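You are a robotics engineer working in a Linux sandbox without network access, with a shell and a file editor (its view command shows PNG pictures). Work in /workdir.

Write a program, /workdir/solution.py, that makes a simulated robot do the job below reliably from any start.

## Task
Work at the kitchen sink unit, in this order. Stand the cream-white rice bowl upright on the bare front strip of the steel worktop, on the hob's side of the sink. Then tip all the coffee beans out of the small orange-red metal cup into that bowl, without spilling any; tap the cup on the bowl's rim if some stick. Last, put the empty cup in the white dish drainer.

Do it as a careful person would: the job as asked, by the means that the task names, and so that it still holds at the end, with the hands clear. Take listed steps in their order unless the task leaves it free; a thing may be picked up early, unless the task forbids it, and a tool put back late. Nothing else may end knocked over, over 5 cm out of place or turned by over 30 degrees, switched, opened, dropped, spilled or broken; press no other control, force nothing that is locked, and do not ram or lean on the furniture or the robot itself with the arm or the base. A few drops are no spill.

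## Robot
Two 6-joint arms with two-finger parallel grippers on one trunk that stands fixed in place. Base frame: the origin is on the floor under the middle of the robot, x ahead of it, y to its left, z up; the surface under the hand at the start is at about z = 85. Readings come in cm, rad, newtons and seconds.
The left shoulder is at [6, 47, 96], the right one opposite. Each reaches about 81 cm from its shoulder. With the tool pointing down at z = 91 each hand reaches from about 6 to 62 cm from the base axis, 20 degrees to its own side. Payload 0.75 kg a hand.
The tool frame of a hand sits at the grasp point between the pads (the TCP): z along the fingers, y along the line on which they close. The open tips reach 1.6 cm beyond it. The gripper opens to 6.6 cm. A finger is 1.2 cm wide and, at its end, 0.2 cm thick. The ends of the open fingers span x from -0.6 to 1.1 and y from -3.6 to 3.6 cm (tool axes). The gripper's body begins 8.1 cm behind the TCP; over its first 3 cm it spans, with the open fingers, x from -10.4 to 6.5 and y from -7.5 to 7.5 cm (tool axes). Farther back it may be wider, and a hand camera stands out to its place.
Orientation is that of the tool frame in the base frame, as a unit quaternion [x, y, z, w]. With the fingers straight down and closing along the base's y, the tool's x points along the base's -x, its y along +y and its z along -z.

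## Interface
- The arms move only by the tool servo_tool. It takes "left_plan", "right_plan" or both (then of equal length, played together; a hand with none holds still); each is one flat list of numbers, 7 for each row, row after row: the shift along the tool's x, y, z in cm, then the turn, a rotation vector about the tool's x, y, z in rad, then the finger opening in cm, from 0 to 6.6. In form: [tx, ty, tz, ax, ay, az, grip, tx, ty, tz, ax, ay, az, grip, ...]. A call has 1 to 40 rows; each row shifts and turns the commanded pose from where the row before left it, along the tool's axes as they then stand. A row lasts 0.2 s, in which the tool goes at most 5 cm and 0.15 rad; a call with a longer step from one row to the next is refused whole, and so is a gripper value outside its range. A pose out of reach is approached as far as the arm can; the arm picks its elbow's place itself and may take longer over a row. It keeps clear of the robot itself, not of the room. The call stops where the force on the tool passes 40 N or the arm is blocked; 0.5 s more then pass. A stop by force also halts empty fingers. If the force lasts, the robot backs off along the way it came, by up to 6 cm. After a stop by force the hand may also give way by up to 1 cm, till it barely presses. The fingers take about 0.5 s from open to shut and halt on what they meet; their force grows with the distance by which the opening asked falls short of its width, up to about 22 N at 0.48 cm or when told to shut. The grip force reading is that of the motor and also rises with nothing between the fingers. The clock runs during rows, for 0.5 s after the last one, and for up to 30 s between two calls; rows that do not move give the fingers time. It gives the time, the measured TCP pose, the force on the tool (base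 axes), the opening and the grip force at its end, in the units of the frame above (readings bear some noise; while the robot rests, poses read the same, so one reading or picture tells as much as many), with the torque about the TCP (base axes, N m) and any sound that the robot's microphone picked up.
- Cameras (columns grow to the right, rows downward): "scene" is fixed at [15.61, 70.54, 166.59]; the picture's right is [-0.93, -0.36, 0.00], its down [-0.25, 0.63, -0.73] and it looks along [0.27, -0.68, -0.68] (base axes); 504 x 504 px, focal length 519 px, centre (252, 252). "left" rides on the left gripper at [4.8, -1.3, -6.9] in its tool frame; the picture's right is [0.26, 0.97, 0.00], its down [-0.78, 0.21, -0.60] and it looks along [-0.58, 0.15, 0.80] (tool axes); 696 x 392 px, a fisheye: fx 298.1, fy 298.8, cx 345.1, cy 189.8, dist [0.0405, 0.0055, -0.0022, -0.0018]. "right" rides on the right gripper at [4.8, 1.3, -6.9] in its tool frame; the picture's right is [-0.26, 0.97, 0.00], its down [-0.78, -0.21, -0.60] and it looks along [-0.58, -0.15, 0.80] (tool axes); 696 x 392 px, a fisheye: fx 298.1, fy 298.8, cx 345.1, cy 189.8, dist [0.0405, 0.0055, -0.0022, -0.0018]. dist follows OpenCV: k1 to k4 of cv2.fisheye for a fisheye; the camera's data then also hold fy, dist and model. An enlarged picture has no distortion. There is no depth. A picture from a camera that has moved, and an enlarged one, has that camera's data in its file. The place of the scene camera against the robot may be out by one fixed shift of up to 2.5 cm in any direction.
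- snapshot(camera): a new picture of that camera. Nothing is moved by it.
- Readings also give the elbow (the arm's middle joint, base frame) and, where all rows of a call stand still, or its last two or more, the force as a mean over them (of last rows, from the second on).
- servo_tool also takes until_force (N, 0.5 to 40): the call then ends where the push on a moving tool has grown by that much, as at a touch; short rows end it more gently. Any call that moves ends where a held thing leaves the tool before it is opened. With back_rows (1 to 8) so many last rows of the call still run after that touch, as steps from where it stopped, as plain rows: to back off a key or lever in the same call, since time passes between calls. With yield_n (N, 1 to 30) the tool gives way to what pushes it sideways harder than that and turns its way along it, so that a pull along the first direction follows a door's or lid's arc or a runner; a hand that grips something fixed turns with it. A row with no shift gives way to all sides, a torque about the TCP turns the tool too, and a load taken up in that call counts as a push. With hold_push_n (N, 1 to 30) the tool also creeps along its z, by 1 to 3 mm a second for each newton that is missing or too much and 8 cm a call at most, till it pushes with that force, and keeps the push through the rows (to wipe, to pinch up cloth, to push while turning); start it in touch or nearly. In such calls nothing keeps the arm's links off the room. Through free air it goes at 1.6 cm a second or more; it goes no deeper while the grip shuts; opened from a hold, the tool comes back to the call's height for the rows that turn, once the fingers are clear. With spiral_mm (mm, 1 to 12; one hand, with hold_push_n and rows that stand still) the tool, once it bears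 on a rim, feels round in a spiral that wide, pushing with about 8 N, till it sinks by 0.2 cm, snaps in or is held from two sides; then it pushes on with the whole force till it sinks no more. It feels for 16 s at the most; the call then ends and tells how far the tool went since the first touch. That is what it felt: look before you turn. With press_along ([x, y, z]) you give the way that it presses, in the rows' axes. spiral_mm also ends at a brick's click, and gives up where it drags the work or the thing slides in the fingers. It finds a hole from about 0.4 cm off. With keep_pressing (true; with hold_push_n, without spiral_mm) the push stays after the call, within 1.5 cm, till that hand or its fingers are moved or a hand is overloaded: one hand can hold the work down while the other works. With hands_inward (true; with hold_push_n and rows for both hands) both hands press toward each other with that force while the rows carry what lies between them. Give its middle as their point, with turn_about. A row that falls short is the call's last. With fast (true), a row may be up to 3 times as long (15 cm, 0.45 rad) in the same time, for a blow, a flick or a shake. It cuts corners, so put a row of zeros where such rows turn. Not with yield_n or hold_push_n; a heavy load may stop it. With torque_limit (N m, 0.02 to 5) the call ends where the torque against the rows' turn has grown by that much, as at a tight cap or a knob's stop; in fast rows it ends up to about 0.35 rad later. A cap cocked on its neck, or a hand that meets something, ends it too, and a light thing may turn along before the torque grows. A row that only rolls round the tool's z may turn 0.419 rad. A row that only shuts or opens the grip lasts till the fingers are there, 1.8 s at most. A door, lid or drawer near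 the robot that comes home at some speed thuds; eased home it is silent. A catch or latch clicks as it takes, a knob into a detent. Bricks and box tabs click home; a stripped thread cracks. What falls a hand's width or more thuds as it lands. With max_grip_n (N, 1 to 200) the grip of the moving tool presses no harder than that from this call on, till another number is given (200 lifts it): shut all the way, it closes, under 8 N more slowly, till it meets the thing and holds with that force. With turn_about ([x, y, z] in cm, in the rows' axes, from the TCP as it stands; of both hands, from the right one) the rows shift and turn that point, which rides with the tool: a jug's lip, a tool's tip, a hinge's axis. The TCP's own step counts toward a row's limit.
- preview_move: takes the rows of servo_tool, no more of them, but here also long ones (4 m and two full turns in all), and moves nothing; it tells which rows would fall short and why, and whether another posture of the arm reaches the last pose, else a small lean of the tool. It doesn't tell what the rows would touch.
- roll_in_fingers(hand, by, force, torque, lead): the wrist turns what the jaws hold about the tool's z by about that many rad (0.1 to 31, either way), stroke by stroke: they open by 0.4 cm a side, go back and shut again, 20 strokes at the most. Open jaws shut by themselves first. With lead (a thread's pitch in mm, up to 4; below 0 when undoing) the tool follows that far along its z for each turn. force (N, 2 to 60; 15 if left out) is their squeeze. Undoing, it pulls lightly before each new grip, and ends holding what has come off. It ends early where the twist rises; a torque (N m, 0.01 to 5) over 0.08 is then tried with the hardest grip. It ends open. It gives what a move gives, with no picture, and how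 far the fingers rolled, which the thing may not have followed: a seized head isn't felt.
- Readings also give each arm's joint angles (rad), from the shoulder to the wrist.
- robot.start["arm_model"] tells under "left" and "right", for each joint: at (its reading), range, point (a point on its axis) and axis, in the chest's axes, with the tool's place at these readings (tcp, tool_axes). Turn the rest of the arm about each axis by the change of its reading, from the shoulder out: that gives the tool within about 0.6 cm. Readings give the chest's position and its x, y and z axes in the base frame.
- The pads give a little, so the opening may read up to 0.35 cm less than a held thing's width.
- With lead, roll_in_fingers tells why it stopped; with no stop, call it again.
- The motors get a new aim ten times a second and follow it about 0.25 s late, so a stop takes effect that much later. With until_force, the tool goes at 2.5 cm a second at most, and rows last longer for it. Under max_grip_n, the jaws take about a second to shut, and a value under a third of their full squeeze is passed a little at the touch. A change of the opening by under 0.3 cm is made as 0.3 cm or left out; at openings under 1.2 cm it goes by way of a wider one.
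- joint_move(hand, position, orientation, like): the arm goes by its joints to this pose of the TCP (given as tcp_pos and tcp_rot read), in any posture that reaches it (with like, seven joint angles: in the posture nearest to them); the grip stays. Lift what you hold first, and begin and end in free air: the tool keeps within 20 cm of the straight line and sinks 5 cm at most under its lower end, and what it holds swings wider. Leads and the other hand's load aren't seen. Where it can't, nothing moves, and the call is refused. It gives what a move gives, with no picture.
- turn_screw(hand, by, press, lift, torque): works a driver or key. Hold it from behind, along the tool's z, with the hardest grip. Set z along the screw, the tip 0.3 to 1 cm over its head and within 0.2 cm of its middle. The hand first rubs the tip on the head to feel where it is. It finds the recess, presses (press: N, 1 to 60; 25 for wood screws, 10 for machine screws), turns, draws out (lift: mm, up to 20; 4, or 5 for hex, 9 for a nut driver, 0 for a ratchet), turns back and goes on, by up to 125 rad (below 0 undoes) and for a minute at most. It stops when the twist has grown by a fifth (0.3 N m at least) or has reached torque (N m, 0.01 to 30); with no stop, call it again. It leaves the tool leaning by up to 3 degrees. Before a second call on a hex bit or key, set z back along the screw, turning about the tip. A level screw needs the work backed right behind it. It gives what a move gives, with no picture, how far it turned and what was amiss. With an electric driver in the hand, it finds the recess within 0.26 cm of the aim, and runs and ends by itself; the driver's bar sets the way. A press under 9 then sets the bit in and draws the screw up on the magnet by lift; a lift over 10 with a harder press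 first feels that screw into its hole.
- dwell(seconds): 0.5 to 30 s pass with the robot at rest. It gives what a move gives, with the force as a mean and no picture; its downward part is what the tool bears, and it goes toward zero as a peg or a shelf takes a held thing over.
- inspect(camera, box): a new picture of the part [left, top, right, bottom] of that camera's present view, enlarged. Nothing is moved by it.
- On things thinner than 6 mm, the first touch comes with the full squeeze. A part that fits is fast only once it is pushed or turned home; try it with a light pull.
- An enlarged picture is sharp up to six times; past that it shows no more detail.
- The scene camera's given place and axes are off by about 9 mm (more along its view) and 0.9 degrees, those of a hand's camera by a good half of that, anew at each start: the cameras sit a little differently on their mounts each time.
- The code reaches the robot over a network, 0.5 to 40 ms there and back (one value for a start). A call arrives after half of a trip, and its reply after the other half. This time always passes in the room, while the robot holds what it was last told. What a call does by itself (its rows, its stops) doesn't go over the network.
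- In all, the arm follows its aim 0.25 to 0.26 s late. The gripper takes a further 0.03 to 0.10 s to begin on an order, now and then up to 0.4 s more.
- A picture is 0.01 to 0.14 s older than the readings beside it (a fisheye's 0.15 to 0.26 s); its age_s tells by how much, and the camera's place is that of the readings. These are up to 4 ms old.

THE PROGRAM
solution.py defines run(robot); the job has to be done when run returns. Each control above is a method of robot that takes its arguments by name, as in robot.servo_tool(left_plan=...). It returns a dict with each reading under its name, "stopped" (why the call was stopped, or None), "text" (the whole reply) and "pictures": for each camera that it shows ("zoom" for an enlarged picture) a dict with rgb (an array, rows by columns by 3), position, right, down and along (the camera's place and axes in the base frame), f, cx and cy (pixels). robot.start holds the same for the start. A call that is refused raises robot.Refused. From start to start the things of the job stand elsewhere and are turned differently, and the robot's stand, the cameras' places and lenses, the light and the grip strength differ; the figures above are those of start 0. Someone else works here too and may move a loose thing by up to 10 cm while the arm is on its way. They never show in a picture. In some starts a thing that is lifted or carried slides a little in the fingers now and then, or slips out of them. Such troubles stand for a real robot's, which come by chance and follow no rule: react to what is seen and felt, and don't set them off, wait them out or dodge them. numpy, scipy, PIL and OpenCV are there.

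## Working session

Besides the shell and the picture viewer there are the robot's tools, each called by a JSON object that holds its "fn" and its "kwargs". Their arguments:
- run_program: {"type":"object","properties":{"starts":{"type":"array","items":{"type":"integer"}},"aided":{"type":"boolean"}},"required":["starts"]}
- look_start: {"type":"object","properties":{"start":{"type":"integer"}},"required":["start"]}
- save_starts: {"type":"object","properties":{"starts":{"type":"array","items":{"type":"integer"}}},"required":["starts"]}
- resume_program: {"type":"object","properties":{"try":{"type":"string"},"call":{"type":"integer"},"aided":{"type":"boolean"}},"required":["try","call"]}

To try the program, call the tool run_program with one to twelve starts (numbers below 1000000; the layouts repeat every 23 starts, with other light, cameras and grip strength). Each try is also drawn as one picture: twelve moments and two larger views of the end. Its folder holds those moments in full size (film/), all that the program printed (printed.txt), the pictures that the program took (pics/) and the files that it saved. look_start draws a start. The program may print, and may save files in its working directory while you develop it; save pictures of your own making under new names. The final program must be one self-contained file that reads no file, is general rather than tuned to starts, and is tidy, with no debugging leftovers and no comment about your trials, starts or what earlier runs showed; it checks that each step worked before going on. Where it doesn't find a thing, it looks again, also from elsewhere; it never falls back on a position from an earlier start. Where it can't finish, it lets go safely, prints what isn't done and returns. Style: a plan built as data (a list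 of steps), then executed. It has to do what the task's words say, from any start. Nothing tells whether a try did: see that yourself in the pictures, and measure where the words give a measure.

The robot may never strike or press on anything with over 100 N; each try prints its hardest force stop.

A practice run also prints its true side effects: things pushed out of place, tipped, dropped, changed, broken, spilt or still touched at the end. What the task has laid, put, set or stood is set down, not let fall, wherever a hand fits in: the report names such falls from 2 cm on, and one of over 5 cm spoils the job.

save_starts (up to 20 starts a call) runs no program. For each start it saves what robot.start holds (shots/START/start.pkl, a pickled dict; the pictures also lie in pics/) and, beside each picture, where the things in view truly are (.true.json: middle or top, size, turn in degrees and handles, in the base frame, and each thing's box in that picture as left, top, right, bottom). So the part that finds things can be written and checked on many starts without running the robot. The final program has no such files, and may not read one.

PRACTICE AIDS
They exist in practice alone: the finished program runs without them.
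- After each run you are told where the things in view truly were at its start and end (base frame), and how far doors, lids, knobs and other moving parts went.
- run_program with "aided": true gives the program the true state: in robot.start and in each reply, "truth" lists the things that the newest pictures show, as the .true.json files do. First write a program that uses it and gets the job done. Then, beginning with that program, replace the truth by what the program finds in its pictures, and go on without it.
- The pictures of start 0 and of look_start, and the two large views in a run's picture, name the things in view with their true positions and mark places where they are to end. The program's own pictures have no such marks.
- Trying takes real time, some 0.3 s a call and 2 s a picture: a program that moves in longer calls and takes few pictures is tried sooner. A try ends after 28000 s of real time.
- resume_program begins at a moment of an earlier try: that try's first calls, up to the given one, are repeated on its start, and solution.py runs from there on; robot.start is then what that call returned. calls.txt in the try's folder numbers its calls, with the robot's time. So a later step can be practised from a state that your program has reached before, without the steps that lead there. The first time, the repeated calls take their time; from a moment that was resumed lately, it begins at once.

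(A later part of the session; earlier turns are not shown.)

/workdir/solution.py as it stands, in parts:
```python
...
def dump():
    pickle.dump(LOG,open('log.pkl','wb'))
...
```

View /workdir/pics/a.png

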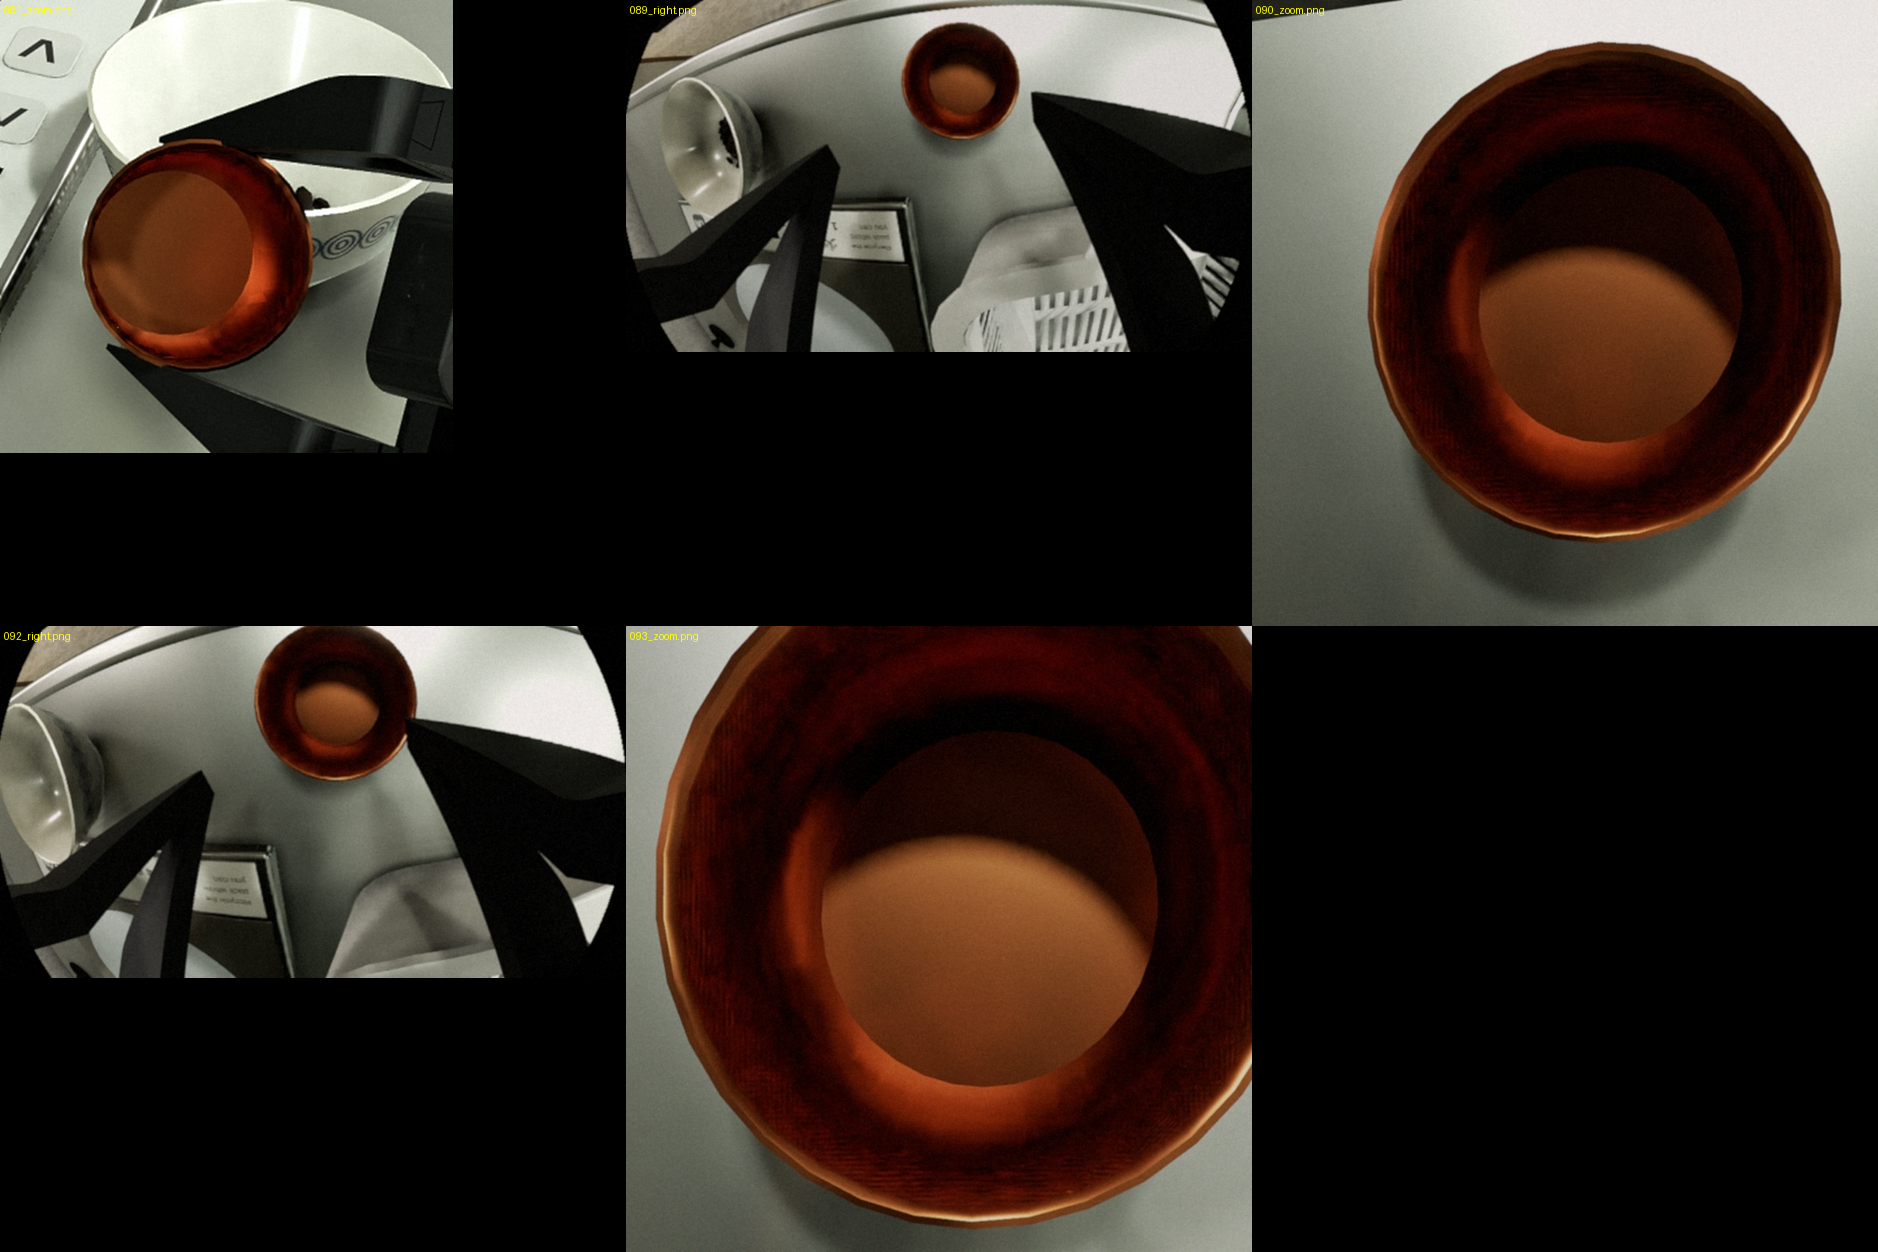

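```bash
mkdir -p /workdir/src; cd /workdir/src; cat > 00_head.py <<'E'
"""Stand the rice bowl on the worktop, pour the coffee beans into it, put the cup in the drainer.

Lengths are in cm and angles in degrees unless noted. Places are in the robot's base frame.
"""
import itertools
from typing import Callable, NamedTuple

import cv2
import numpy as np
from scipy import ndimage
from scipy.optimize import least_squares
from scipy.spatial.transform import Rotation

# Sizes of the things of the job.
WORKTOP_Z = 85.0
CUP_HEIGHT, CUP_RIM_R, CUP_FOOT_R = 5.0, 2.9, 2.4
BOWL_HEIGHT, BOWL_RIM_R = 5.9, 5.75
BOWL_WALL_LEAN = 23.0
DRAINER_TOP_Z, DRAINER_FLOOR_Z = 94.6, 86.0
DRAINER_OUTSIDE = (17.2, 14.0, 5.3)     # half length, half width, corner radius
DRAINER_INSIDE = (15.2, 12.1, 3.5)
HOB_TOP_Z, HOB_RING_R = 86.6, 11.3
STRIP_BEFORE_HOB = 25.0                 # from the middle of the hob's ring to that of the strip

OPEN = 6.6
UP = np.array([0.0, 0.0, 1.0])


class Trouble(Exception):
    """A step did not work out; the message says what was seen or felt."""


E
cat > 10_geom.py <<'E'
# ---------------------------------------------------------------- geometry

class Pose(NamedTuple):
    """Place and axes (the columns of a matrix) of a frame."""
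    p: np.ndarray
    R: np.ndarray

    def shifted(self, by):
        return Pose(self.p + by, self.R)

    def backed(self, distance):
        return self.shifted(-distance * self.R[:, 2])

    def to_world(self, points):
        return self.p + np.asarray(points) @ self.R.T

    def to_local(self, points):
        return (np.asarray(points) - self.p) @ self.R


def sin(angle):
    return np.sin(np.radians(angle))


def cos(angle):
    return np.cos(np.radians(angle))


def norm(v):
    return np.linalg.norm(v, axis=-1)


def unit(v):
    return v / np.maximum(np.linalg.norm(v, axis=-1, keepdims=True), 1e-9)


def flat(v):
    return np.array([v[0], v[1], 0.0])


def at_height(v, z):
    return np.array([v[0], v[1], z])


def bearing(v):
    return np.degrees(np.arctan2(v[1], v[0]))


def angle_between(a, b):
    return np.degrees(np.arccos(np.clip(unit(a) @ unit(b), -1, 1)))


def rot_z(a):
    return np.array([[cos(a), -sin(a), 0], [sin(a), cos(a), 0], [0, 0, 1]])


def rot_y(a):
    return np.array([[cos(a), 0, sin(a)], [0, 1, 0], [-sin(a), 0, cos(a)]])


def turn(rotation_vector):
    return cv2.Rodrigues(np.asarray(rotation_vector, float))[0]


def turn_between(a, b):
    """The smallest rotation that takes direction a to direction b."""
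    return turn(unit(np.cross(a, b)) * np.radians(angle_between(a, b)))


def tool_axes(yaw, lean, roll=0.0):
    """Fingers down, then swung forward by lean toward the bearing yaw, then rolled."""
    return rot_z(yaw) @ rot_y(180 - lean) @ rot_z(roll)


def line(start, end, step, swing):
    """Poses from start (left out) to end, at most step cm and swing rad apart."""
    spin = Rotation.from_matrix(start.R.T @ end.R).as_rotvec()
    n = max(1, int(np.ceil(max(norm(end.p - start.p) / step, norm(spin) / swing))))
    return [Pose(start.p + (end.p - start.p) * k / n, start.R @ turn(spin * k / n))
            for k in range(1, n + 1)]


def block(*spans):
    """A grid of points that fills a box."""
    axes = [np.linspace(a, b, int((b - a) / 1.5) + 2) for a, b in spans]
    return np.stack(np.meshgrid(*axes), -1).reshape(-1, 3)


def ring(radius, z=0.0, count=72):
    a = np.linspace(0, 360, count, endpoint=False)
    return np.c_[radius * cos(a), radius * sin(a), np.full(count, z)]


def rounded_box_distance(points, shape):
    """Signed level distance of points from a rounded rectangle about the origin."""
    q = np.abs(points[:, :2]) - np.array(shape[:2]) + shape[2]
    return norm(np.maximum(q, 0)) + np.minimum(q.max(1), 0) - shape[2]


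def drainer_clearance(drainer, points):
    """How far the nearest of the points keeps off the drainer's walls."""
    q = drainer.to_local(points)
    inside = -rounded_box_distance(q, DRAINER_INSIDE) + 0.2 * np.clip(q[:, 2], -9, 0)
    outside = rounded_box_distance(q, np.add(DRAINER_OUTSIDE, (1.5, 0, 0)))
    beside, above = np.maximum(inside, outside), q[:, 2] - 0.2
    gap = np.hypot(np.maximum(beside, 0), np.maximum(above, 0))
    return np.where(gap > 0, gap, np.maximum(beside, above)).min()


def vessel_clearance(rim_centre, radius, points):
    """How far the nearest of the points keeps off an upright vessel, taken as a full cylinder."""
    q = points - rim_centre
    beside, above = norm(q[:, :2]) - radius, q[:, 2]
    gap = np.hypot(np.maximum(beside, 0), np.maximum(above, 0))
    return np.where(gap > 0, gap, np.maximum(beside, above)).min()


E
cat > 20_arm.py <<'E'
# ---------------------------------------------------------------- arms

class Arm:
    """One arm: its kinematics, its readings and its moves."""

    def __init__(self, robot, side):
        self.robot, self.side = robot, side
        self.sign = 1 if side == "left" else -1
        model = robot.start["arm_model"][side]
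        shoulder, elbow, wrist = (np.array(model["point"][k]) for k in (1, 3, 5))
        self.shoulder = shoulder + robot.start["chest position"]
        self.upper, self.fore = norm(elbow - shoulder), norm(wrist - elbow)
        self.hand = norm(model["tcp"] - wrist)
        self.read(robot.start)
        self.aim = self.goal = self.pose
        self.grip = OPEN

    def read(self, reply):
        rotation = Rotation.from_quat(reply[self.side + "_tcp_rot"]).as_matrix()
        self.pose = Pose(np.array(reply[self.side + "_tcp_pos"]), rotation)
        self.gap = reply[self.side + "_finger_gap"]
        self.force = np.array(reply[self.side + "_wrist_force"])

    def joints(self, pose):
        """Bearing, slopes of upper arm and forearm (from upright) and the three wrist angles."""
        w = pose.backed(self.hand).p - self.shoulder
        d, a, b = norm(w), self.upper, self.fore
        slope = np.arctan2(norm(w[:2]), w[2])
        upper = slope - np.arccos(np.clip((a * a + d * d - b * b) / (2 * a * d), -1, 1))
        fore = slope + np.arccos(np.clip((b * b + d * d - a * a) / (2 * b * d), -1, 1))
        m = (rot_z(bearing(w)) @ rot_y(np.degrees(fore))).T @ pose.R
        wrist = np.arctan2(m[1, 2], m[0, 2]), np.arccos(np.clip(m[2, 2], -1, 1)), np.arctan2(m[2, 1], -m[2, 0])
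        return np.r_[bearing(w), np.degrees([upper, fore, *wrist])]

    def chain(self, q):
        """Elbow, wrist and tool pose at these joint angles."""
        elbow = self.shoulder + self.upper * (rot_z(q[0]) @ rot_y(q[1]))[:, 2]
        forearm = rot_z(q[0]) @ rot_y(q[2])
        wrist = elbow + self.fore * forearm[:, 2]
        axes = forearm @ rot_z(q[3]) @ rot_y(q[4]) @ rot_z(q[5])
        return elbow, wrist, Pose(wrist + self.hand * axes[:, 2], axes)

    def slack(self, *poses):
        """Room left to the arm's nearest limit over these poses; 6 degrees count as 1 cm."""
        room = []
        for pose in poses:
            w = pose.backed(self.hand).p - self.shoulder
            q = self.joints(pose)
            angles = min(79 - q[1], 160 - abs(q[3]), q[4] - 12, 122 - q[4], 168 - abs(q[5]),
                         100 - abs(q[0]))
            room.append(min(self.upper + self.fore - 0.6 - norm(w), (norm(w[:2]) - 14) / 2, angles / 6))
        return min(room)

    def body(self, gap):
        """Points that stand for the hand, in the tool frame."""
        fingers = [[x * (0.6 + 2 * t), y * (gap / 2 + 0.2 + 2.2 * t), 1.6 - 9.6 * t]
                   for t in np.linspace(0, 1, 9) for x in (-1, 0, 1) for y in (-1, 1)]
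        lens = -1.3 * self.sign
        return np.vstack([fingers,
                          block((-2.4, 2.4), (-7.5, 7.5), (-11, -8.1)),
                          block((-10.4, -5), (-2.3, 2.3), (-13.5, -9.5)),
                          block((4.2, 6.5), (lens - 1, lens + 1), (-9, -6.7)),
                          block((-3, 3), (-3, 3), (-23, -11))])

    def send(self, poses, rest=0, **options):
        """Command one pose a row, then rest rows. Gives the reason of an early stop, or None."""
        poses = list(poses) + [poses[-1] if poses else self.aim] * rest
        for first in range(0, len(poses), 40):
            plan = []
            for pose in poses[first:first + 40]:
                spin = Rotation.from_matrix(self.aim.R.T @ pose.R).as_rotvec()
                plan += [*self.aim.to_local(pose.p), *spin, self.grip]
                self.aim = pose
            reply = self.robot.servo_tool(**{self.side + "_plan": [float(v) for v in plan]}, **options)
            self.read(reply)
            dev_reply(self, reply)
            if reply["stopped"] or "out of reach" in reply["text"]:
                self.aim = self.goal = self.pose
                return reply["stopped"] or "out of reach"
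        return None

    def move(self, *goals, step=2.5, swing=0.12, rest=0, trim=False):
        """Go through the goals in straight lines. With trim, the present lead of the aim is kept."""
        lead = self.aim.p - self.goal.p if trim else np.zeros(3)
        poses = [self.aim]
        for goal in goals:
            poses += line(poses[-1], goal.shifted(lead), step, swing)
        self.goal = goals[-1]
        stopped = self.send(poses[1:], rest)
        if stopped:
            raise Trouble(f"the {self.side} arm was stopped: {stopped}")

    def travel(self, goal, rest=2):
        """Swing the empty hand to a pose in free air, by way of the joints, without sagging."""
        start, end = self.joints(self.aim), self.joints(goal)
        poses = []
        for t in np.linspace(0, 1, 13)[1:-1]:
            pose = self.chain(start + t * (end - start))[2]
            floor = self.aim.p[2] + t * (goal.p[2] - self.aim.p[2])
            poses.append(pose.shifted(UP * max(0.0, floor - pose.p[2])))
        self.move(*poses, goal, step=4, swing=0.14, rest=rest)

    def correct(self, gain=1.0):
        """Lead the aim by what the soft joints fall short of the goal."""
        lead = self.aim.p - self.goal.p + gain * (self.goal.p - self.pose.p)
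        self.aim_lead = lead * min(1.0, 1.8 / max(norm(lead), 1e-9))
        return self.aim_lead

    def settle(self, within=0.15, tries=4):
        """Nudge the aim till the tool is read at the goal."""
        for _ in range(tries):
            if norm(self.goal.p - self.pose.p) < within:
                break
            self.send(line(self.aim, self.goal.shifted(self.correct(0.9)), 1.0, 0.1), rest=1)

    def track(self, goals, rows=4, step=1.0, swing=0.06):
        """Follow a path closely: a few rows a call, with a correction after each call."""
        path = [self.goal]
        for goal in goals:
            path += line(path[-1], goal, step, swing)
        for first in range(1, len(path), rows):
            part = path[first:first + rows]
            old, new = self.aim.p - self.goal.p, self.correct(0.7)
            self.goal = part[-1]
            stopped = self.send([pose.shifted(old + (new - old) * (k + 1) / len(part))
                                 for k, pose in enumerate(part)])
            if stopped:
                raise Trouble(f"the {self.side} arm was stopped: {stopped}")

    def set_grip(self, opening):
        self.grip = opening
        self.send([], rest=4)

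    def lower_to_touch(self, lowest):
        """Sink in small steps till the tool no longer follows, then take the push off again."""
        stalled = 0
        while stalled < 2:
            if self.pose.p[2] < lowest:
                raise Trouble("nothing was met where the thing should come to stand")
            height = self.pose.p[2]
            self.goal = self.goal.shifted(-0.3 * UP)
            if self.send(line(self.aim, self.aim.shifted(-0.3 * UP), 0.15, 0.1)):
                break
            behind = self.pose.p[2] - self.aim.p[2]
            stalled = stalled + 1 if height - self.pose.p[2] < 0.12 and behind > 0.5 else 0
        self.goal = Pose(self.pose.p, self.goal.R)
        self.send([self.aim.shifted(0.3 * stalled * UP)], rest=1)


E
cat > ../dev/devhooks.py <<'E'
import pickle
np.set_printoptions(precision=2,suppress=True,linewidth=220)
DEV={'truth':{}, 'log':[], 'tag':'', 'verbose':False}
def dev_truth(reply):
    for t in reply.get('truth') or []: DEV['truth'][t['name']]=t
def T(name):
    for k,t in DEV['truth'].items():
        if name in k: return t
    return {}
def dev_reply(arm,reply):
    dev_truth(reply);h=arm.side
    ex=[l for l in reply['text'].split('\n') if not l.startswith(('left_','right_','chest','t:','right joints','left joints'))]
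    b,c=T('rice bowl'),T('bean cup')
    print('   ',h[0],reply['t'],'p',arm.pose.p,'-aim',arm.pose.p-arm.aim.p,'-goal',arm.pose.p-arm.goal.p,'F',arm.force.round(),'gap',arm.gap,'q',np.degrees(reply[h+'_joint angles'])[4:].round(),ex or '','B',b.get('centre'),b.get('tilt'),'C',c.get('centre'),c.get('tilt'))
def dev_picture(tag,reply,arms):
    dev_truth(reply)
    pic=dict(list(reply['pictures'].values())[0]);rgb=pic.pop('rgb')
    pic['png']=cv2.imencode('.png',rgb)[1].tobytes()
    DEV['log'].append(dict(tag=tag,pic=pic,cam=list(reply['pictures'])[0],truth=dict(DEV['truth']),arms={a.side:(a.pose.p,a.pose.R,a.gap) for a in arms}))
    print('PIC',len(DEV['log'])-1,tag)
def dev_dump():
    pickle.dump(DEV['log'],open('log.pkl','wb'))


E
cat > ../dev/aided.py <<'E'
CUP_LEAN=55.
LOOK=unit(np.array([-0.30,0,0.95]))
class Job:
    def __init__(s,robot):
        s.robot=robot;s.arms=[Arm(robot,'left'),Arm(robot,'right')];dev_truth(robot.start)
    def snap(s,tag,cam):
        r=s.robot.snapshot(camera=cam);dev_picture(tag,r,s.arms);return r['pictures'][cam]
    def zoom(s,tag,cam,pic,P,half):
        v=np.array(P)-pic['position'];x,y,z=v@pic['right'],v@pic['down'],v@pic['along']
        if cam=='scene': u,w=x/z,y/z
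        else:
            r=np.hypot(x,y);th=np.arctan2(r,z);u,w=x/r*th,y/r*th
        u=pic['cx']+pic['f']*u;w=pic['cy']+pic['f']*w;k=pic['f']*half/norm(v);H,W=pic['rgb'].shape[:2]
        u=np.clip(u,k,W-1-k);w=np.clip(w,k,H-1-k)
        dev_picture(tag,s.robot.inspect(camera=cam,box=[int(u-k),int(w-k),int(u+k),int(w+k)]),s.arms)
    def park(s,arm):
        arm.travel(Pose(np.array([24,arm.sign*44,116.]),tool_axes(0,0)),rest=0)
    def view(s,arm,target,dist,low=101):
        best=None
        for yaw in range(-120,121,15):
            for lean in range(-20,41,5):
                R=tool_axes(yaw,lean);d=R@LOOK
                pose=Pose(target-dist*d-R@[4.8,-1.3*arm.sign,-6.9],R)
                sc=min(arm.slack(pose),2)-angle_between(d,-UP)/25-abs(arm.joints(pose)[5])/200-max(0,low-pose.p[2])
                if best is None or sc>best[0]: best=sc,pose
        return best[1]
    def drainer(s):
        t=T('drainer');return Pose(at_height(t['centre'],DRAINER_TOP_Z),rot_z(t['yaw']))
    def rim(s,name,h):
        return np.array(T(name)['centre'])+UP*h/2
    def plan_pinch(s,arm,rim):
        best=None;body=arm.body(3.);dr=s.drainer()
        for yaw in range(-180,180,10):
            for lean in (15,19,23,27,35,45):
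                for roll in (-90,90):
                    pose=Pose(rim-rot_z(yaw)[:,0]*(BOWL_RIM_R-.4)-.85*UP,tool_axes(yaw,lean,roll))
                    sl=arm.slack(pose,pose.backed(8))
                    if sl<0: continue
                    sc=min(sl,2)*.7+min(drainer_clearance(dr,pose.to_world(body)),2)-abs(lean-BOWL_WALL_LEAN)/15-abs(arm.joints(pose)[5])/300-(roll*arm.sign<0)*.3
                    if best is None or sc>best[0]: best=sc,pose,yaw,lean,roll
        return best
    def go(s):
        L,Rr=s.arms
        s.park(L)
        Rr.travel(Pose(np.array([30,-22,112.]),tool_axes(0,0)));s.snap('surveyA','right')
        Rr.travel(Pose(np.array([33,-4,109.]),tool_axes(30,12)));s.snap('surveyB','right')
        sc=s.snap('scene','scene')
        top=np.array(T('worktop')['top']);rim=s.rim('rice bowl',5.9)
        arm,idle=(L,Rr) if top[1]>-20 else (Rr,L)
        if arm is L: s.park(Rr)
        h=arm.side
        cup=s.rim('bean cup',5.);spot=at_height([top[0],min(top[1],cup[1]-18)],WORKTOP_Z+BOWL_HEIGHT)
        arm.travel(s.view(arm,at_height(spot,85),24,96));s.snap('strip',h)
        arm.travel(s.view(arm,rim,24));s.snap('bowl_top',h)
        rim=s.rim('rice bowl',5.9);_,g,yaw,lean,roll=s.plan_pinch(arm,rim);print('pinch',_,yaw,lean,roll)
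        arm.travel(g.backed(8));s.snap('bowl_pre',h)
        rim2=s.rim('rice bowl',5.9)
        if norm(rim2-rim)>.5:
            print('MOVED bowl',rim,rim2);rim=rim2;_,g,yaw,lean,roll=s.plan_pinch(arm,rim);arm.move(arm.goal.shifted(3*UP));arm.travel(g.backed(8))
        arm.grip=3.5;arm.move(g.backed(3));arm.track([g]);arm.settle(.2)
        arm.set_grip(0);arm.move(g.shifted(2.5*UP),step=.6);s.snap('bowl_lift',h)
        up=Pose(at_height(g.p-3*rot_z(yaw)[:,0],102.5),g.R);arm.move(up,step=1.5)
        best=None
        for y2 in range(yaw-90,yaw+91,10):
            pose=Pose(spot-rot_z(y2)[:,0]*(BOWL_RIM_R-.4)-.85*UP,tool_axes(y2,BOWL_WALL_LEAN,roll));over=Pose(at_height(pose.p,102.5),pose.R)
            scv=min(arm.slack(pose,*line(up,over,4,.15)),4)-abs(y2-yaw)/60
            if best is None or scv>best[0]: best=scv,pose,over,y2
        print('place',best[0],best[3]);_,pose,over,_=best
        arm.move(over,step=2,swing=.08);s.snap('bowl_over',h)
        arm.move(pose.shifted(4*UP),step=1.5);arm.track([pose.shifted(1.2*UP)]);print('TOUCH');arm.lower_to_touch(pose.p[2]-2)
        arm.set_grip(2.5);arm.move(arm.goal.backed(4),arm.goal.backed(4).shifted(7*UP),step=1.5,trim=True);arm.grip=OPEN
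        rim=s.rim('rice bowl',5.9);arm.travel(s.view(arm,rim,18,97));s.snap('bowl_set',h)
        cup=s.rim('bean cup',5.);arm.travel(s.view(arm,cup,17,97));s.snap('cup_top',h)
        for k in range(2):
            cup=s.rim('bean cup',5.);rim=s.rim('rice bowl',5.9);best=None;body=arm.body(OPEN)
            for yaw in range(-60,61,5):
                g=Pose(cup-1.8*UP,tool_axes(yaw,CUP_LEAN));pts=np.vstack([g.to_world(body),g.backed(5).to_world(body)])
                scv=min(arm.slack(g,g.backed(9),g.shifted(9*UP)),3)+min(drainer_clearance(s.drainer(),pts),vessel_clearance(rim,BOWL_RIM_R,pts),3)-abs(yaw)/60
                if best is None or scv>best[0]: best=scv,g,yaw
            _,g,yaw=best;print('cupgrasp',_,yaw)
            arm.travel(g.backed(8).shifted(4*UP));arm.move(g.backed(8));arm.settle(.3);s.snap('cup_pre8',h)
            if norm(s.rim('bean cup',5.)-cup)<.5:break
            print('MOVED cup');arm.move(arm.goal.shifted(5*UP))
        arm.track([g.backed(5)]);arm.settle();s.snap('cup_pre5',h)
        arm.track([g.backed(2.5)],step=.7);arm.settle();s.snap('cup_pre2',h)
        arm.track([g],step=.7,rows=2);arm.settle()
        arm.set_grip(0);arm.move(g.shifted(3*UP),step=.6);s.snap('cup_lift',h)
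        if arm.gap<4.5: raise Trouble('no cup')
        arm.move(g.shifted(10*UP),step=1.2)
        mouth=g.R.T@UP;held=Pose(g.to_local(cup),g.R.T)
        rim=s.rim('rice bowl',5.9)
        def pour(yaw,lean,roll):
            R=tool_axes(yaw,lean,roll);c=R@mouth;th=angle_between(c,UP)
            pts=held.to_world(np.vstack([ring(CUP_RIM_R),ring(CUP_FOOT_R,-CUP_HEIGHT)]))@R.T
            lip=R@held.p+CUP_RIM_R*unit(c[2]*c-UP)*min(1,th/50)
            p=flat(rim)-flat(lip)+unit(flat(c))*np.interp(th,[0,60,100],[0,0.5,-.8])
            return Pose(at_height(p,rim[2]+np.interp(th,[0,60,90],[1.5,.6,.3])-pts[:,2].min()),R)
        def keys(yaw,sg):
            a=[pour(yaw,np.interp(r,[0,45,90,135,180],[55,32,20,15,12]),sg*r) for r in range(0,181,15)]
            return a,[pour(yaw,l,sg*180) for l in range(15,76,5)]
        best=None
        for py in range(-90,91,10):
            for sg in (-1,1):
                a,b=keys(py,sg);scv=min(arm.slack(*line(arm.goal,a[0].shifted(2*UP),3,.1),*a,*b),4)-abs(py)/40
                if best is None or scv>best[0]: best=scv,py,sg,a,b
        _,py,sg,a,b=best;print('pour',_,py,sg)
        R=tool_axes(py,25);side=R[:,1]*-arm.sign
        arm.move(Pose(at_height(rim+12*side-2*rot_z(py)[:,0],101),R),step=1.5,swing=.08,rest=1);s.snap('bowl_side',h)
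        rim2=s.rim('rice bowl',5.9)
        if norm(rim2-rim)>.5: print('MOVED bowl on strip');rim=rim2;a,b=keys(py,sg)
        arm.move(a[0].shifted(2.5*UP),step=1.5,swing=.08);s.snap('pour0',h)
        arm.track(a[:7],swing=.1);s.snap('pour90',h);arm.track(a[7:],swing=.1);s.snap('pour180',h)
        arm.track(b,swing=.03);arm.send([],rest=5);s.snap('poured',h);s.zoom('poured_s','scene',sc,rim+2*UP,12)
        arm.move(*[x.shifted(2*UP) for x in (a+b)[::-1]])
        s.snap('upright',h)
        # show to the other hand and to the scene camera
        def show(direction,places):
            best=None
            for place in places:
              for yaw in range(-90,91,10):
                R0=tool_axes(yaw,CUP_LEAN);c=R0@rot_y(5)@mouth;R=turn_between(c,direction)@R0;pose=Pose(place-R@held.p,R)
                scv=min(arm.slack(*line(arm.goal,pose,4,.15)),3)+min(pose.to_world(arm.body(6))[:,2].min()-96,1)-abs(yaw)/100
                if best is None or scv>best[0]: best=scv,pose
            print('show',best[0]);return best[1]
        place=np.array([30,8*arm.sign,105.]);arm.move(arm.goal.shifted(6*UP))
        for el in (45,):
            v=np.array([0,-arm.sign*cos(el),sin(el)]);arm.move(show(v,[place]),rest=2)
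            best=None
            for yaw in range(-150,151,10):
                R0=tool_axes(yaw,0);R=turn_between(R0@LOOK,-v)@R0;pose=Pose(place+24*v-R@[4.8,-1.3*idle.sign,-6.9],R)
                scv=idle.slack(pose)
                if best is None or scv>best[0]: best=scv,pose
            print('viewer',best[0]);idle.travel(best[1]);pic=s.snap('show_hand',idle.side);s.zoom('show_hand_z',idle.side,pic,place,5.5)
        s.park(idle)
        arm.move(show(unit(sc['position']-place),[place]),rest=2);s.zoom('show_scene','scene',sc,place,7)
        dr=s.drainer();best=None;body=arm.body(OPEN);shell=held.to_world(ring(CUP_RIM_R,0,16))
        for u in np.arange(-7.5,7.6,1.5):
            for w in np.arange(-4.5,4.6,1.5):
                for yaw in range(-90,91,10):
                    for tilt in (0,7):
                        R=tool_axes(yaw,CUP_LEAN-tilt);pose=Pose(at_height(dr.to_world([u,w,0]),DRAINER_FLOOR_Z+CUP_HEIGHT)-R@held.p,R)
                        over=pose.backed(3).shifted(8.5*UP);sl=arm.slack(pose,over)
                        if sl<0:continue
                        cl=min(drainer_clearance(dr,x.to_world(np.vstack([body,shell]))) for x in (pose,pose.backed(1).shifted(2.8*UP),pose.backed(2).shifted(5.6*UP)))
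                        scv=min(sl,2)*.6+min(cl,3)-tilt/20-abs(yaw)/200
                        if best is None or scv>best[0]: best=scv,pose,over,(u,w,yaw,tilt,sl,cl)
        _,pose,over,info=best;print('drain',_,info)
        via=Pose(at_height(over.p-8*unit(flat(over.p-arm.shoulder)),104),over.R);print('slack',arm.slack(*line(arm.goal,via,4,.15)))
        arm.move(via,rest=1);s.snap('drain_via',h)
        arm.move(over,step=2);arm.track([pose.shifted(3.5*UP),pose.shifted(1.2*UP)]);print('TOUCH');arm.lower_to_touch(pose.p[2]-2.5)
        s.zoom('set_s','scene',sc,pose.p,16)
        arm.set_grip(OPEN);arm.move(arm.goal.backed(3).shifted(8.5*UP),step=1.2,trim=True);arm.move(via)
        arm.travel(s.view(arm,s.rim('bean cup',5),24));s.snap('cup_set',h)
        s.park(arm);s.snap('end','scene')
def run(robot):
    try: Job(robot).go()
    except Trouble as e: print('TROUBLE',e)
    finally: dev_dump()
E
cd /workdir; cat src/00_head.py dev/devhooks.py src/10_geom.py src/20_arm.py dev/aided.py > solution.py; python3 -c "import solution"
```

```text
(no output)
```

{"fn": "run_program", "kwargs": {"starts": [23], "aided": true}}

```text
start 23: the program ran to its end; ended at 161 s after 114 calls; force stops 0; side effects: none; picture: runs/010_start23/film.png
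truly, at the start (base frame, cm): rice bowl middle [56.0, 2.9, 89.0], turned 0.0 degrees; steel worktop top [37.0, -28.0, 85.0], turned 0.0 degrees; coffee bean cup middle [33.0, -12.7, 87.5], turned -54.0 degrees; dish drainer middle [59.7, 2.7, 90.1], turned 8.0 degrees; induction hob lower button middle [46.7, -33.2, 86.6], slid to -0.0 (shut 0.0, open 0.2); induction hob higher button middle [46.7, -37.2, 86.6], slid to -0.0 (shut 0.0, open 0.2); kitchen tap spout middle [63.8, 34.3, 97.7], turned to 0.0 degrees (shut -35.0, open 35.0); induction hob power button middle [46.7, -42.2, 86.6], slid to -0.0 (shut 0.0, open 0.2)
truly, at the end (base frame, cm): rice bowl middle [36.8, -30.4, 88.0], turned 8.0 degrees; steel worktop top [37.0, -28.0, 85.0], turned 0.0 degrees; coffee bean cup middle [59.4, 6.7, 88.7], turned -18.0 degrees; dish drainer middle [59.7, 2.7, 90.1], turned 8.0 degrees; kitchen light switch middle [26.3, -78.3, 122.3], turned to 5.0 degrees (shut -5.0, open 5.0); induction hob power button middle [46.7, -42.2, 86.6], slid to -0.0 (shut 0.0, open 0.2); induction hob higher button middle [46.7, -37.2, 86.6], slid to -0.0 (shut 0.0, open 0.2); induction hob lower button middle [46.7, -33.2, 86.6], slid to -0.0 (shut 0.0, open 0.2); kitchen tap spout middle [63.8, 34.3, 97.7], turned to 0.0 degrees (shut -35.0, open 35.0)
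truly, parts that move: induction hob lower button slides from 0 (shut) to 2 (open) mm: -0 at the start, -0 to -0 on the way, -0 at the end; induction hob higher button slides from 0 (shut) to 2 (open) mm: -0 at the start, -0 to -0 on the way, -0 at the end; kitchen tap spout turns from -35 (shut) to 35 (open) degrees: 0 at the start, 0 to 0 on the way, 0 at the end; induction hob power button slides from 0 (shut) to 2 (open) mm: -0 at the start, -0 to -0 on the way, -0 at the end; kitchen tap lever turns from 0 (shut) to 25 (open) degrees: -0 at the start, -0 to -0 on the way, -0 at the end; kitchen light switch turns from -5 (shut) to 5 (open) degrees: 5 at the start, 5 to 5 on the way, 5 at the end
 94.9] 2
    r 138.5 p [59.28  5.63 92.69] -aim [-0.06 -0.28 -0.16] -goal [-0.   -0.04 -0.01] F [-21. -19.  -0.] gap 5.21 q [ 10.  32. -13.]  B [36.8, -30.4, 88.0] 0 C [59.3, 6.4, 91.7] 2
    r 139.6 p [59.39  5.77 90.82] -aim [ 0.05 -0.17  0.26] -goal [0.11 0.1  0.42] F [-7. -8.  3.] gap 5.21 q [ 11.  30. -13.]  B [36.8, -30.4, 88.0] 0 C [59.4, 6.6, 89.9] 2
TOUCH
    r 140.6 p [59.36  5.86 90.49] -aim [ 0.02 -0.08  0.23] -goal [0.08 0.19 0.39] F [5. 5. 4.] gap 5.21 q [ 11.  29. -14.]  B [36.8, -30.4, 88.0] 0 C [59.4, 6.6, 89.5] 2
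    r 141.5 p [59.32  5.83 90.1 ] -aim [-0.02 -0.11  0.14] -goal [0.04 0.16 0.3 ] F [-14. -12.   3.] gap 5.21 q [ 11.  28. -14.]  B [36.8, -30.4, 88.0] 0 C [59.3, 6.6, 89.1] 2
    r 142.4 p [59.34  5.86 89.93] -aim [-0.   -0.08  0.27] -goal [0.06 0.19 0.43] F [-2. -2.  4.] gap 5.21 q [ 11.  28. -14.]  B [36.8, -30.4, 88.0] 0 C [59.4, 6.7, 88.9] 2
    r 143.4 p [59.39  5.93 89.76] -aim [ 0.05 -0.01  0.4 ] -goal [0.11 0.26 0.56] F [10.  8.  6.] gap 5.21 q [ 12.  27. -14.]  B [36.8, -30.4, 88.0] 0 C [59.4, 6.7, 88.8] 2
    r 144.3 p [59.41  5.96 89.76] -aim [0.07 0.02 0.7 ] -goal [0.13 0.29 0.86] F [-0. -1.  6.] gap 5.21 q [ 12.  27. -14.]  B [36.8, -30.4, 88.0] 0 C [59.4, 6.8, 88.8] 2
    r 145.2 p [59.45  5.98 89.77] -aim [0.11 0.04 1.01] -goal [0.17 0.31 1.17] F [-20. -18.   4.] gap 5.21 q [ 12.  27. -14.]  B [36.8, -30.4, 88.0] 0 C [59.5, 6.8, 88.8] 1
    r 146.2 p [59.42  5.97 89.79] -aim [0.08 0.03 0.43] -goal [-0.03 -0.01  0.02] F [-18. -16.   3.] gap 5.21 q [ 12.  27. -14.]  B [36.8, -30.4, 88.0] 0 C [59.4, 6.8, 88.8] 2
PIC 25 set_s
    r 148.6 p [59.42  5.98 89.81] -aim [0.08 0.04 0.45] -goal [-0.03  0.    0.04] F [-4. -3.  1.] gap 6.61 q [ 12.  27. -14.]  B [36.8, -30.4, 88.0] 0 C [59.5, 6.7, 88.7] 1
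    r 150.9 p [57.63  4.19 96.89] -aim [-0.13  0.14 -2.69] -goal [-0.24  0.09 -3.1 ] F [18. 15. -3.] gap 6.61 q [ 10.  34. -12.]  B [36.8, -30.4, 88.0] 0 C [59.4, 6.7, 88.7] 1
    r 152.3 p [ 51.98  -1.64 102.23] -aim [-0.01  0.18 -1.77] -goal [-0.01  0.18 -1.77] F [15. 14.  1.] gap 6.61 q [ 14.  27. -17.]  B [36.8, -30.4, 88.0] 0 C [59.4, 6.7, 88.7] 1
    r 155.7 p [ 52.31  -2.25 103.08] -aim [-0.12 -0.14  0.18] -goal [-0.12 -0.14  0.18] F [-18. -18.  -9.] gap 6.61 q [ 1. 61. -1.]  B [36.8, -30.4, 88.0] 0 C [59.4, 6.7, 88.7] 1
PIC 26 cup_set
    r 161.1 p [ 24.12 -43.97 115.86] -aim [ 0.12  0.03 -0.14] -goal [ 0.12  0.03 -0.14] F [7. 3. 7.] gap 6.61 q [  1. 111.   8.]  B [36.8, -30.4, 88.0] 0 C [59.4, 6.7, 88.7] 1
PIC 27 end
```

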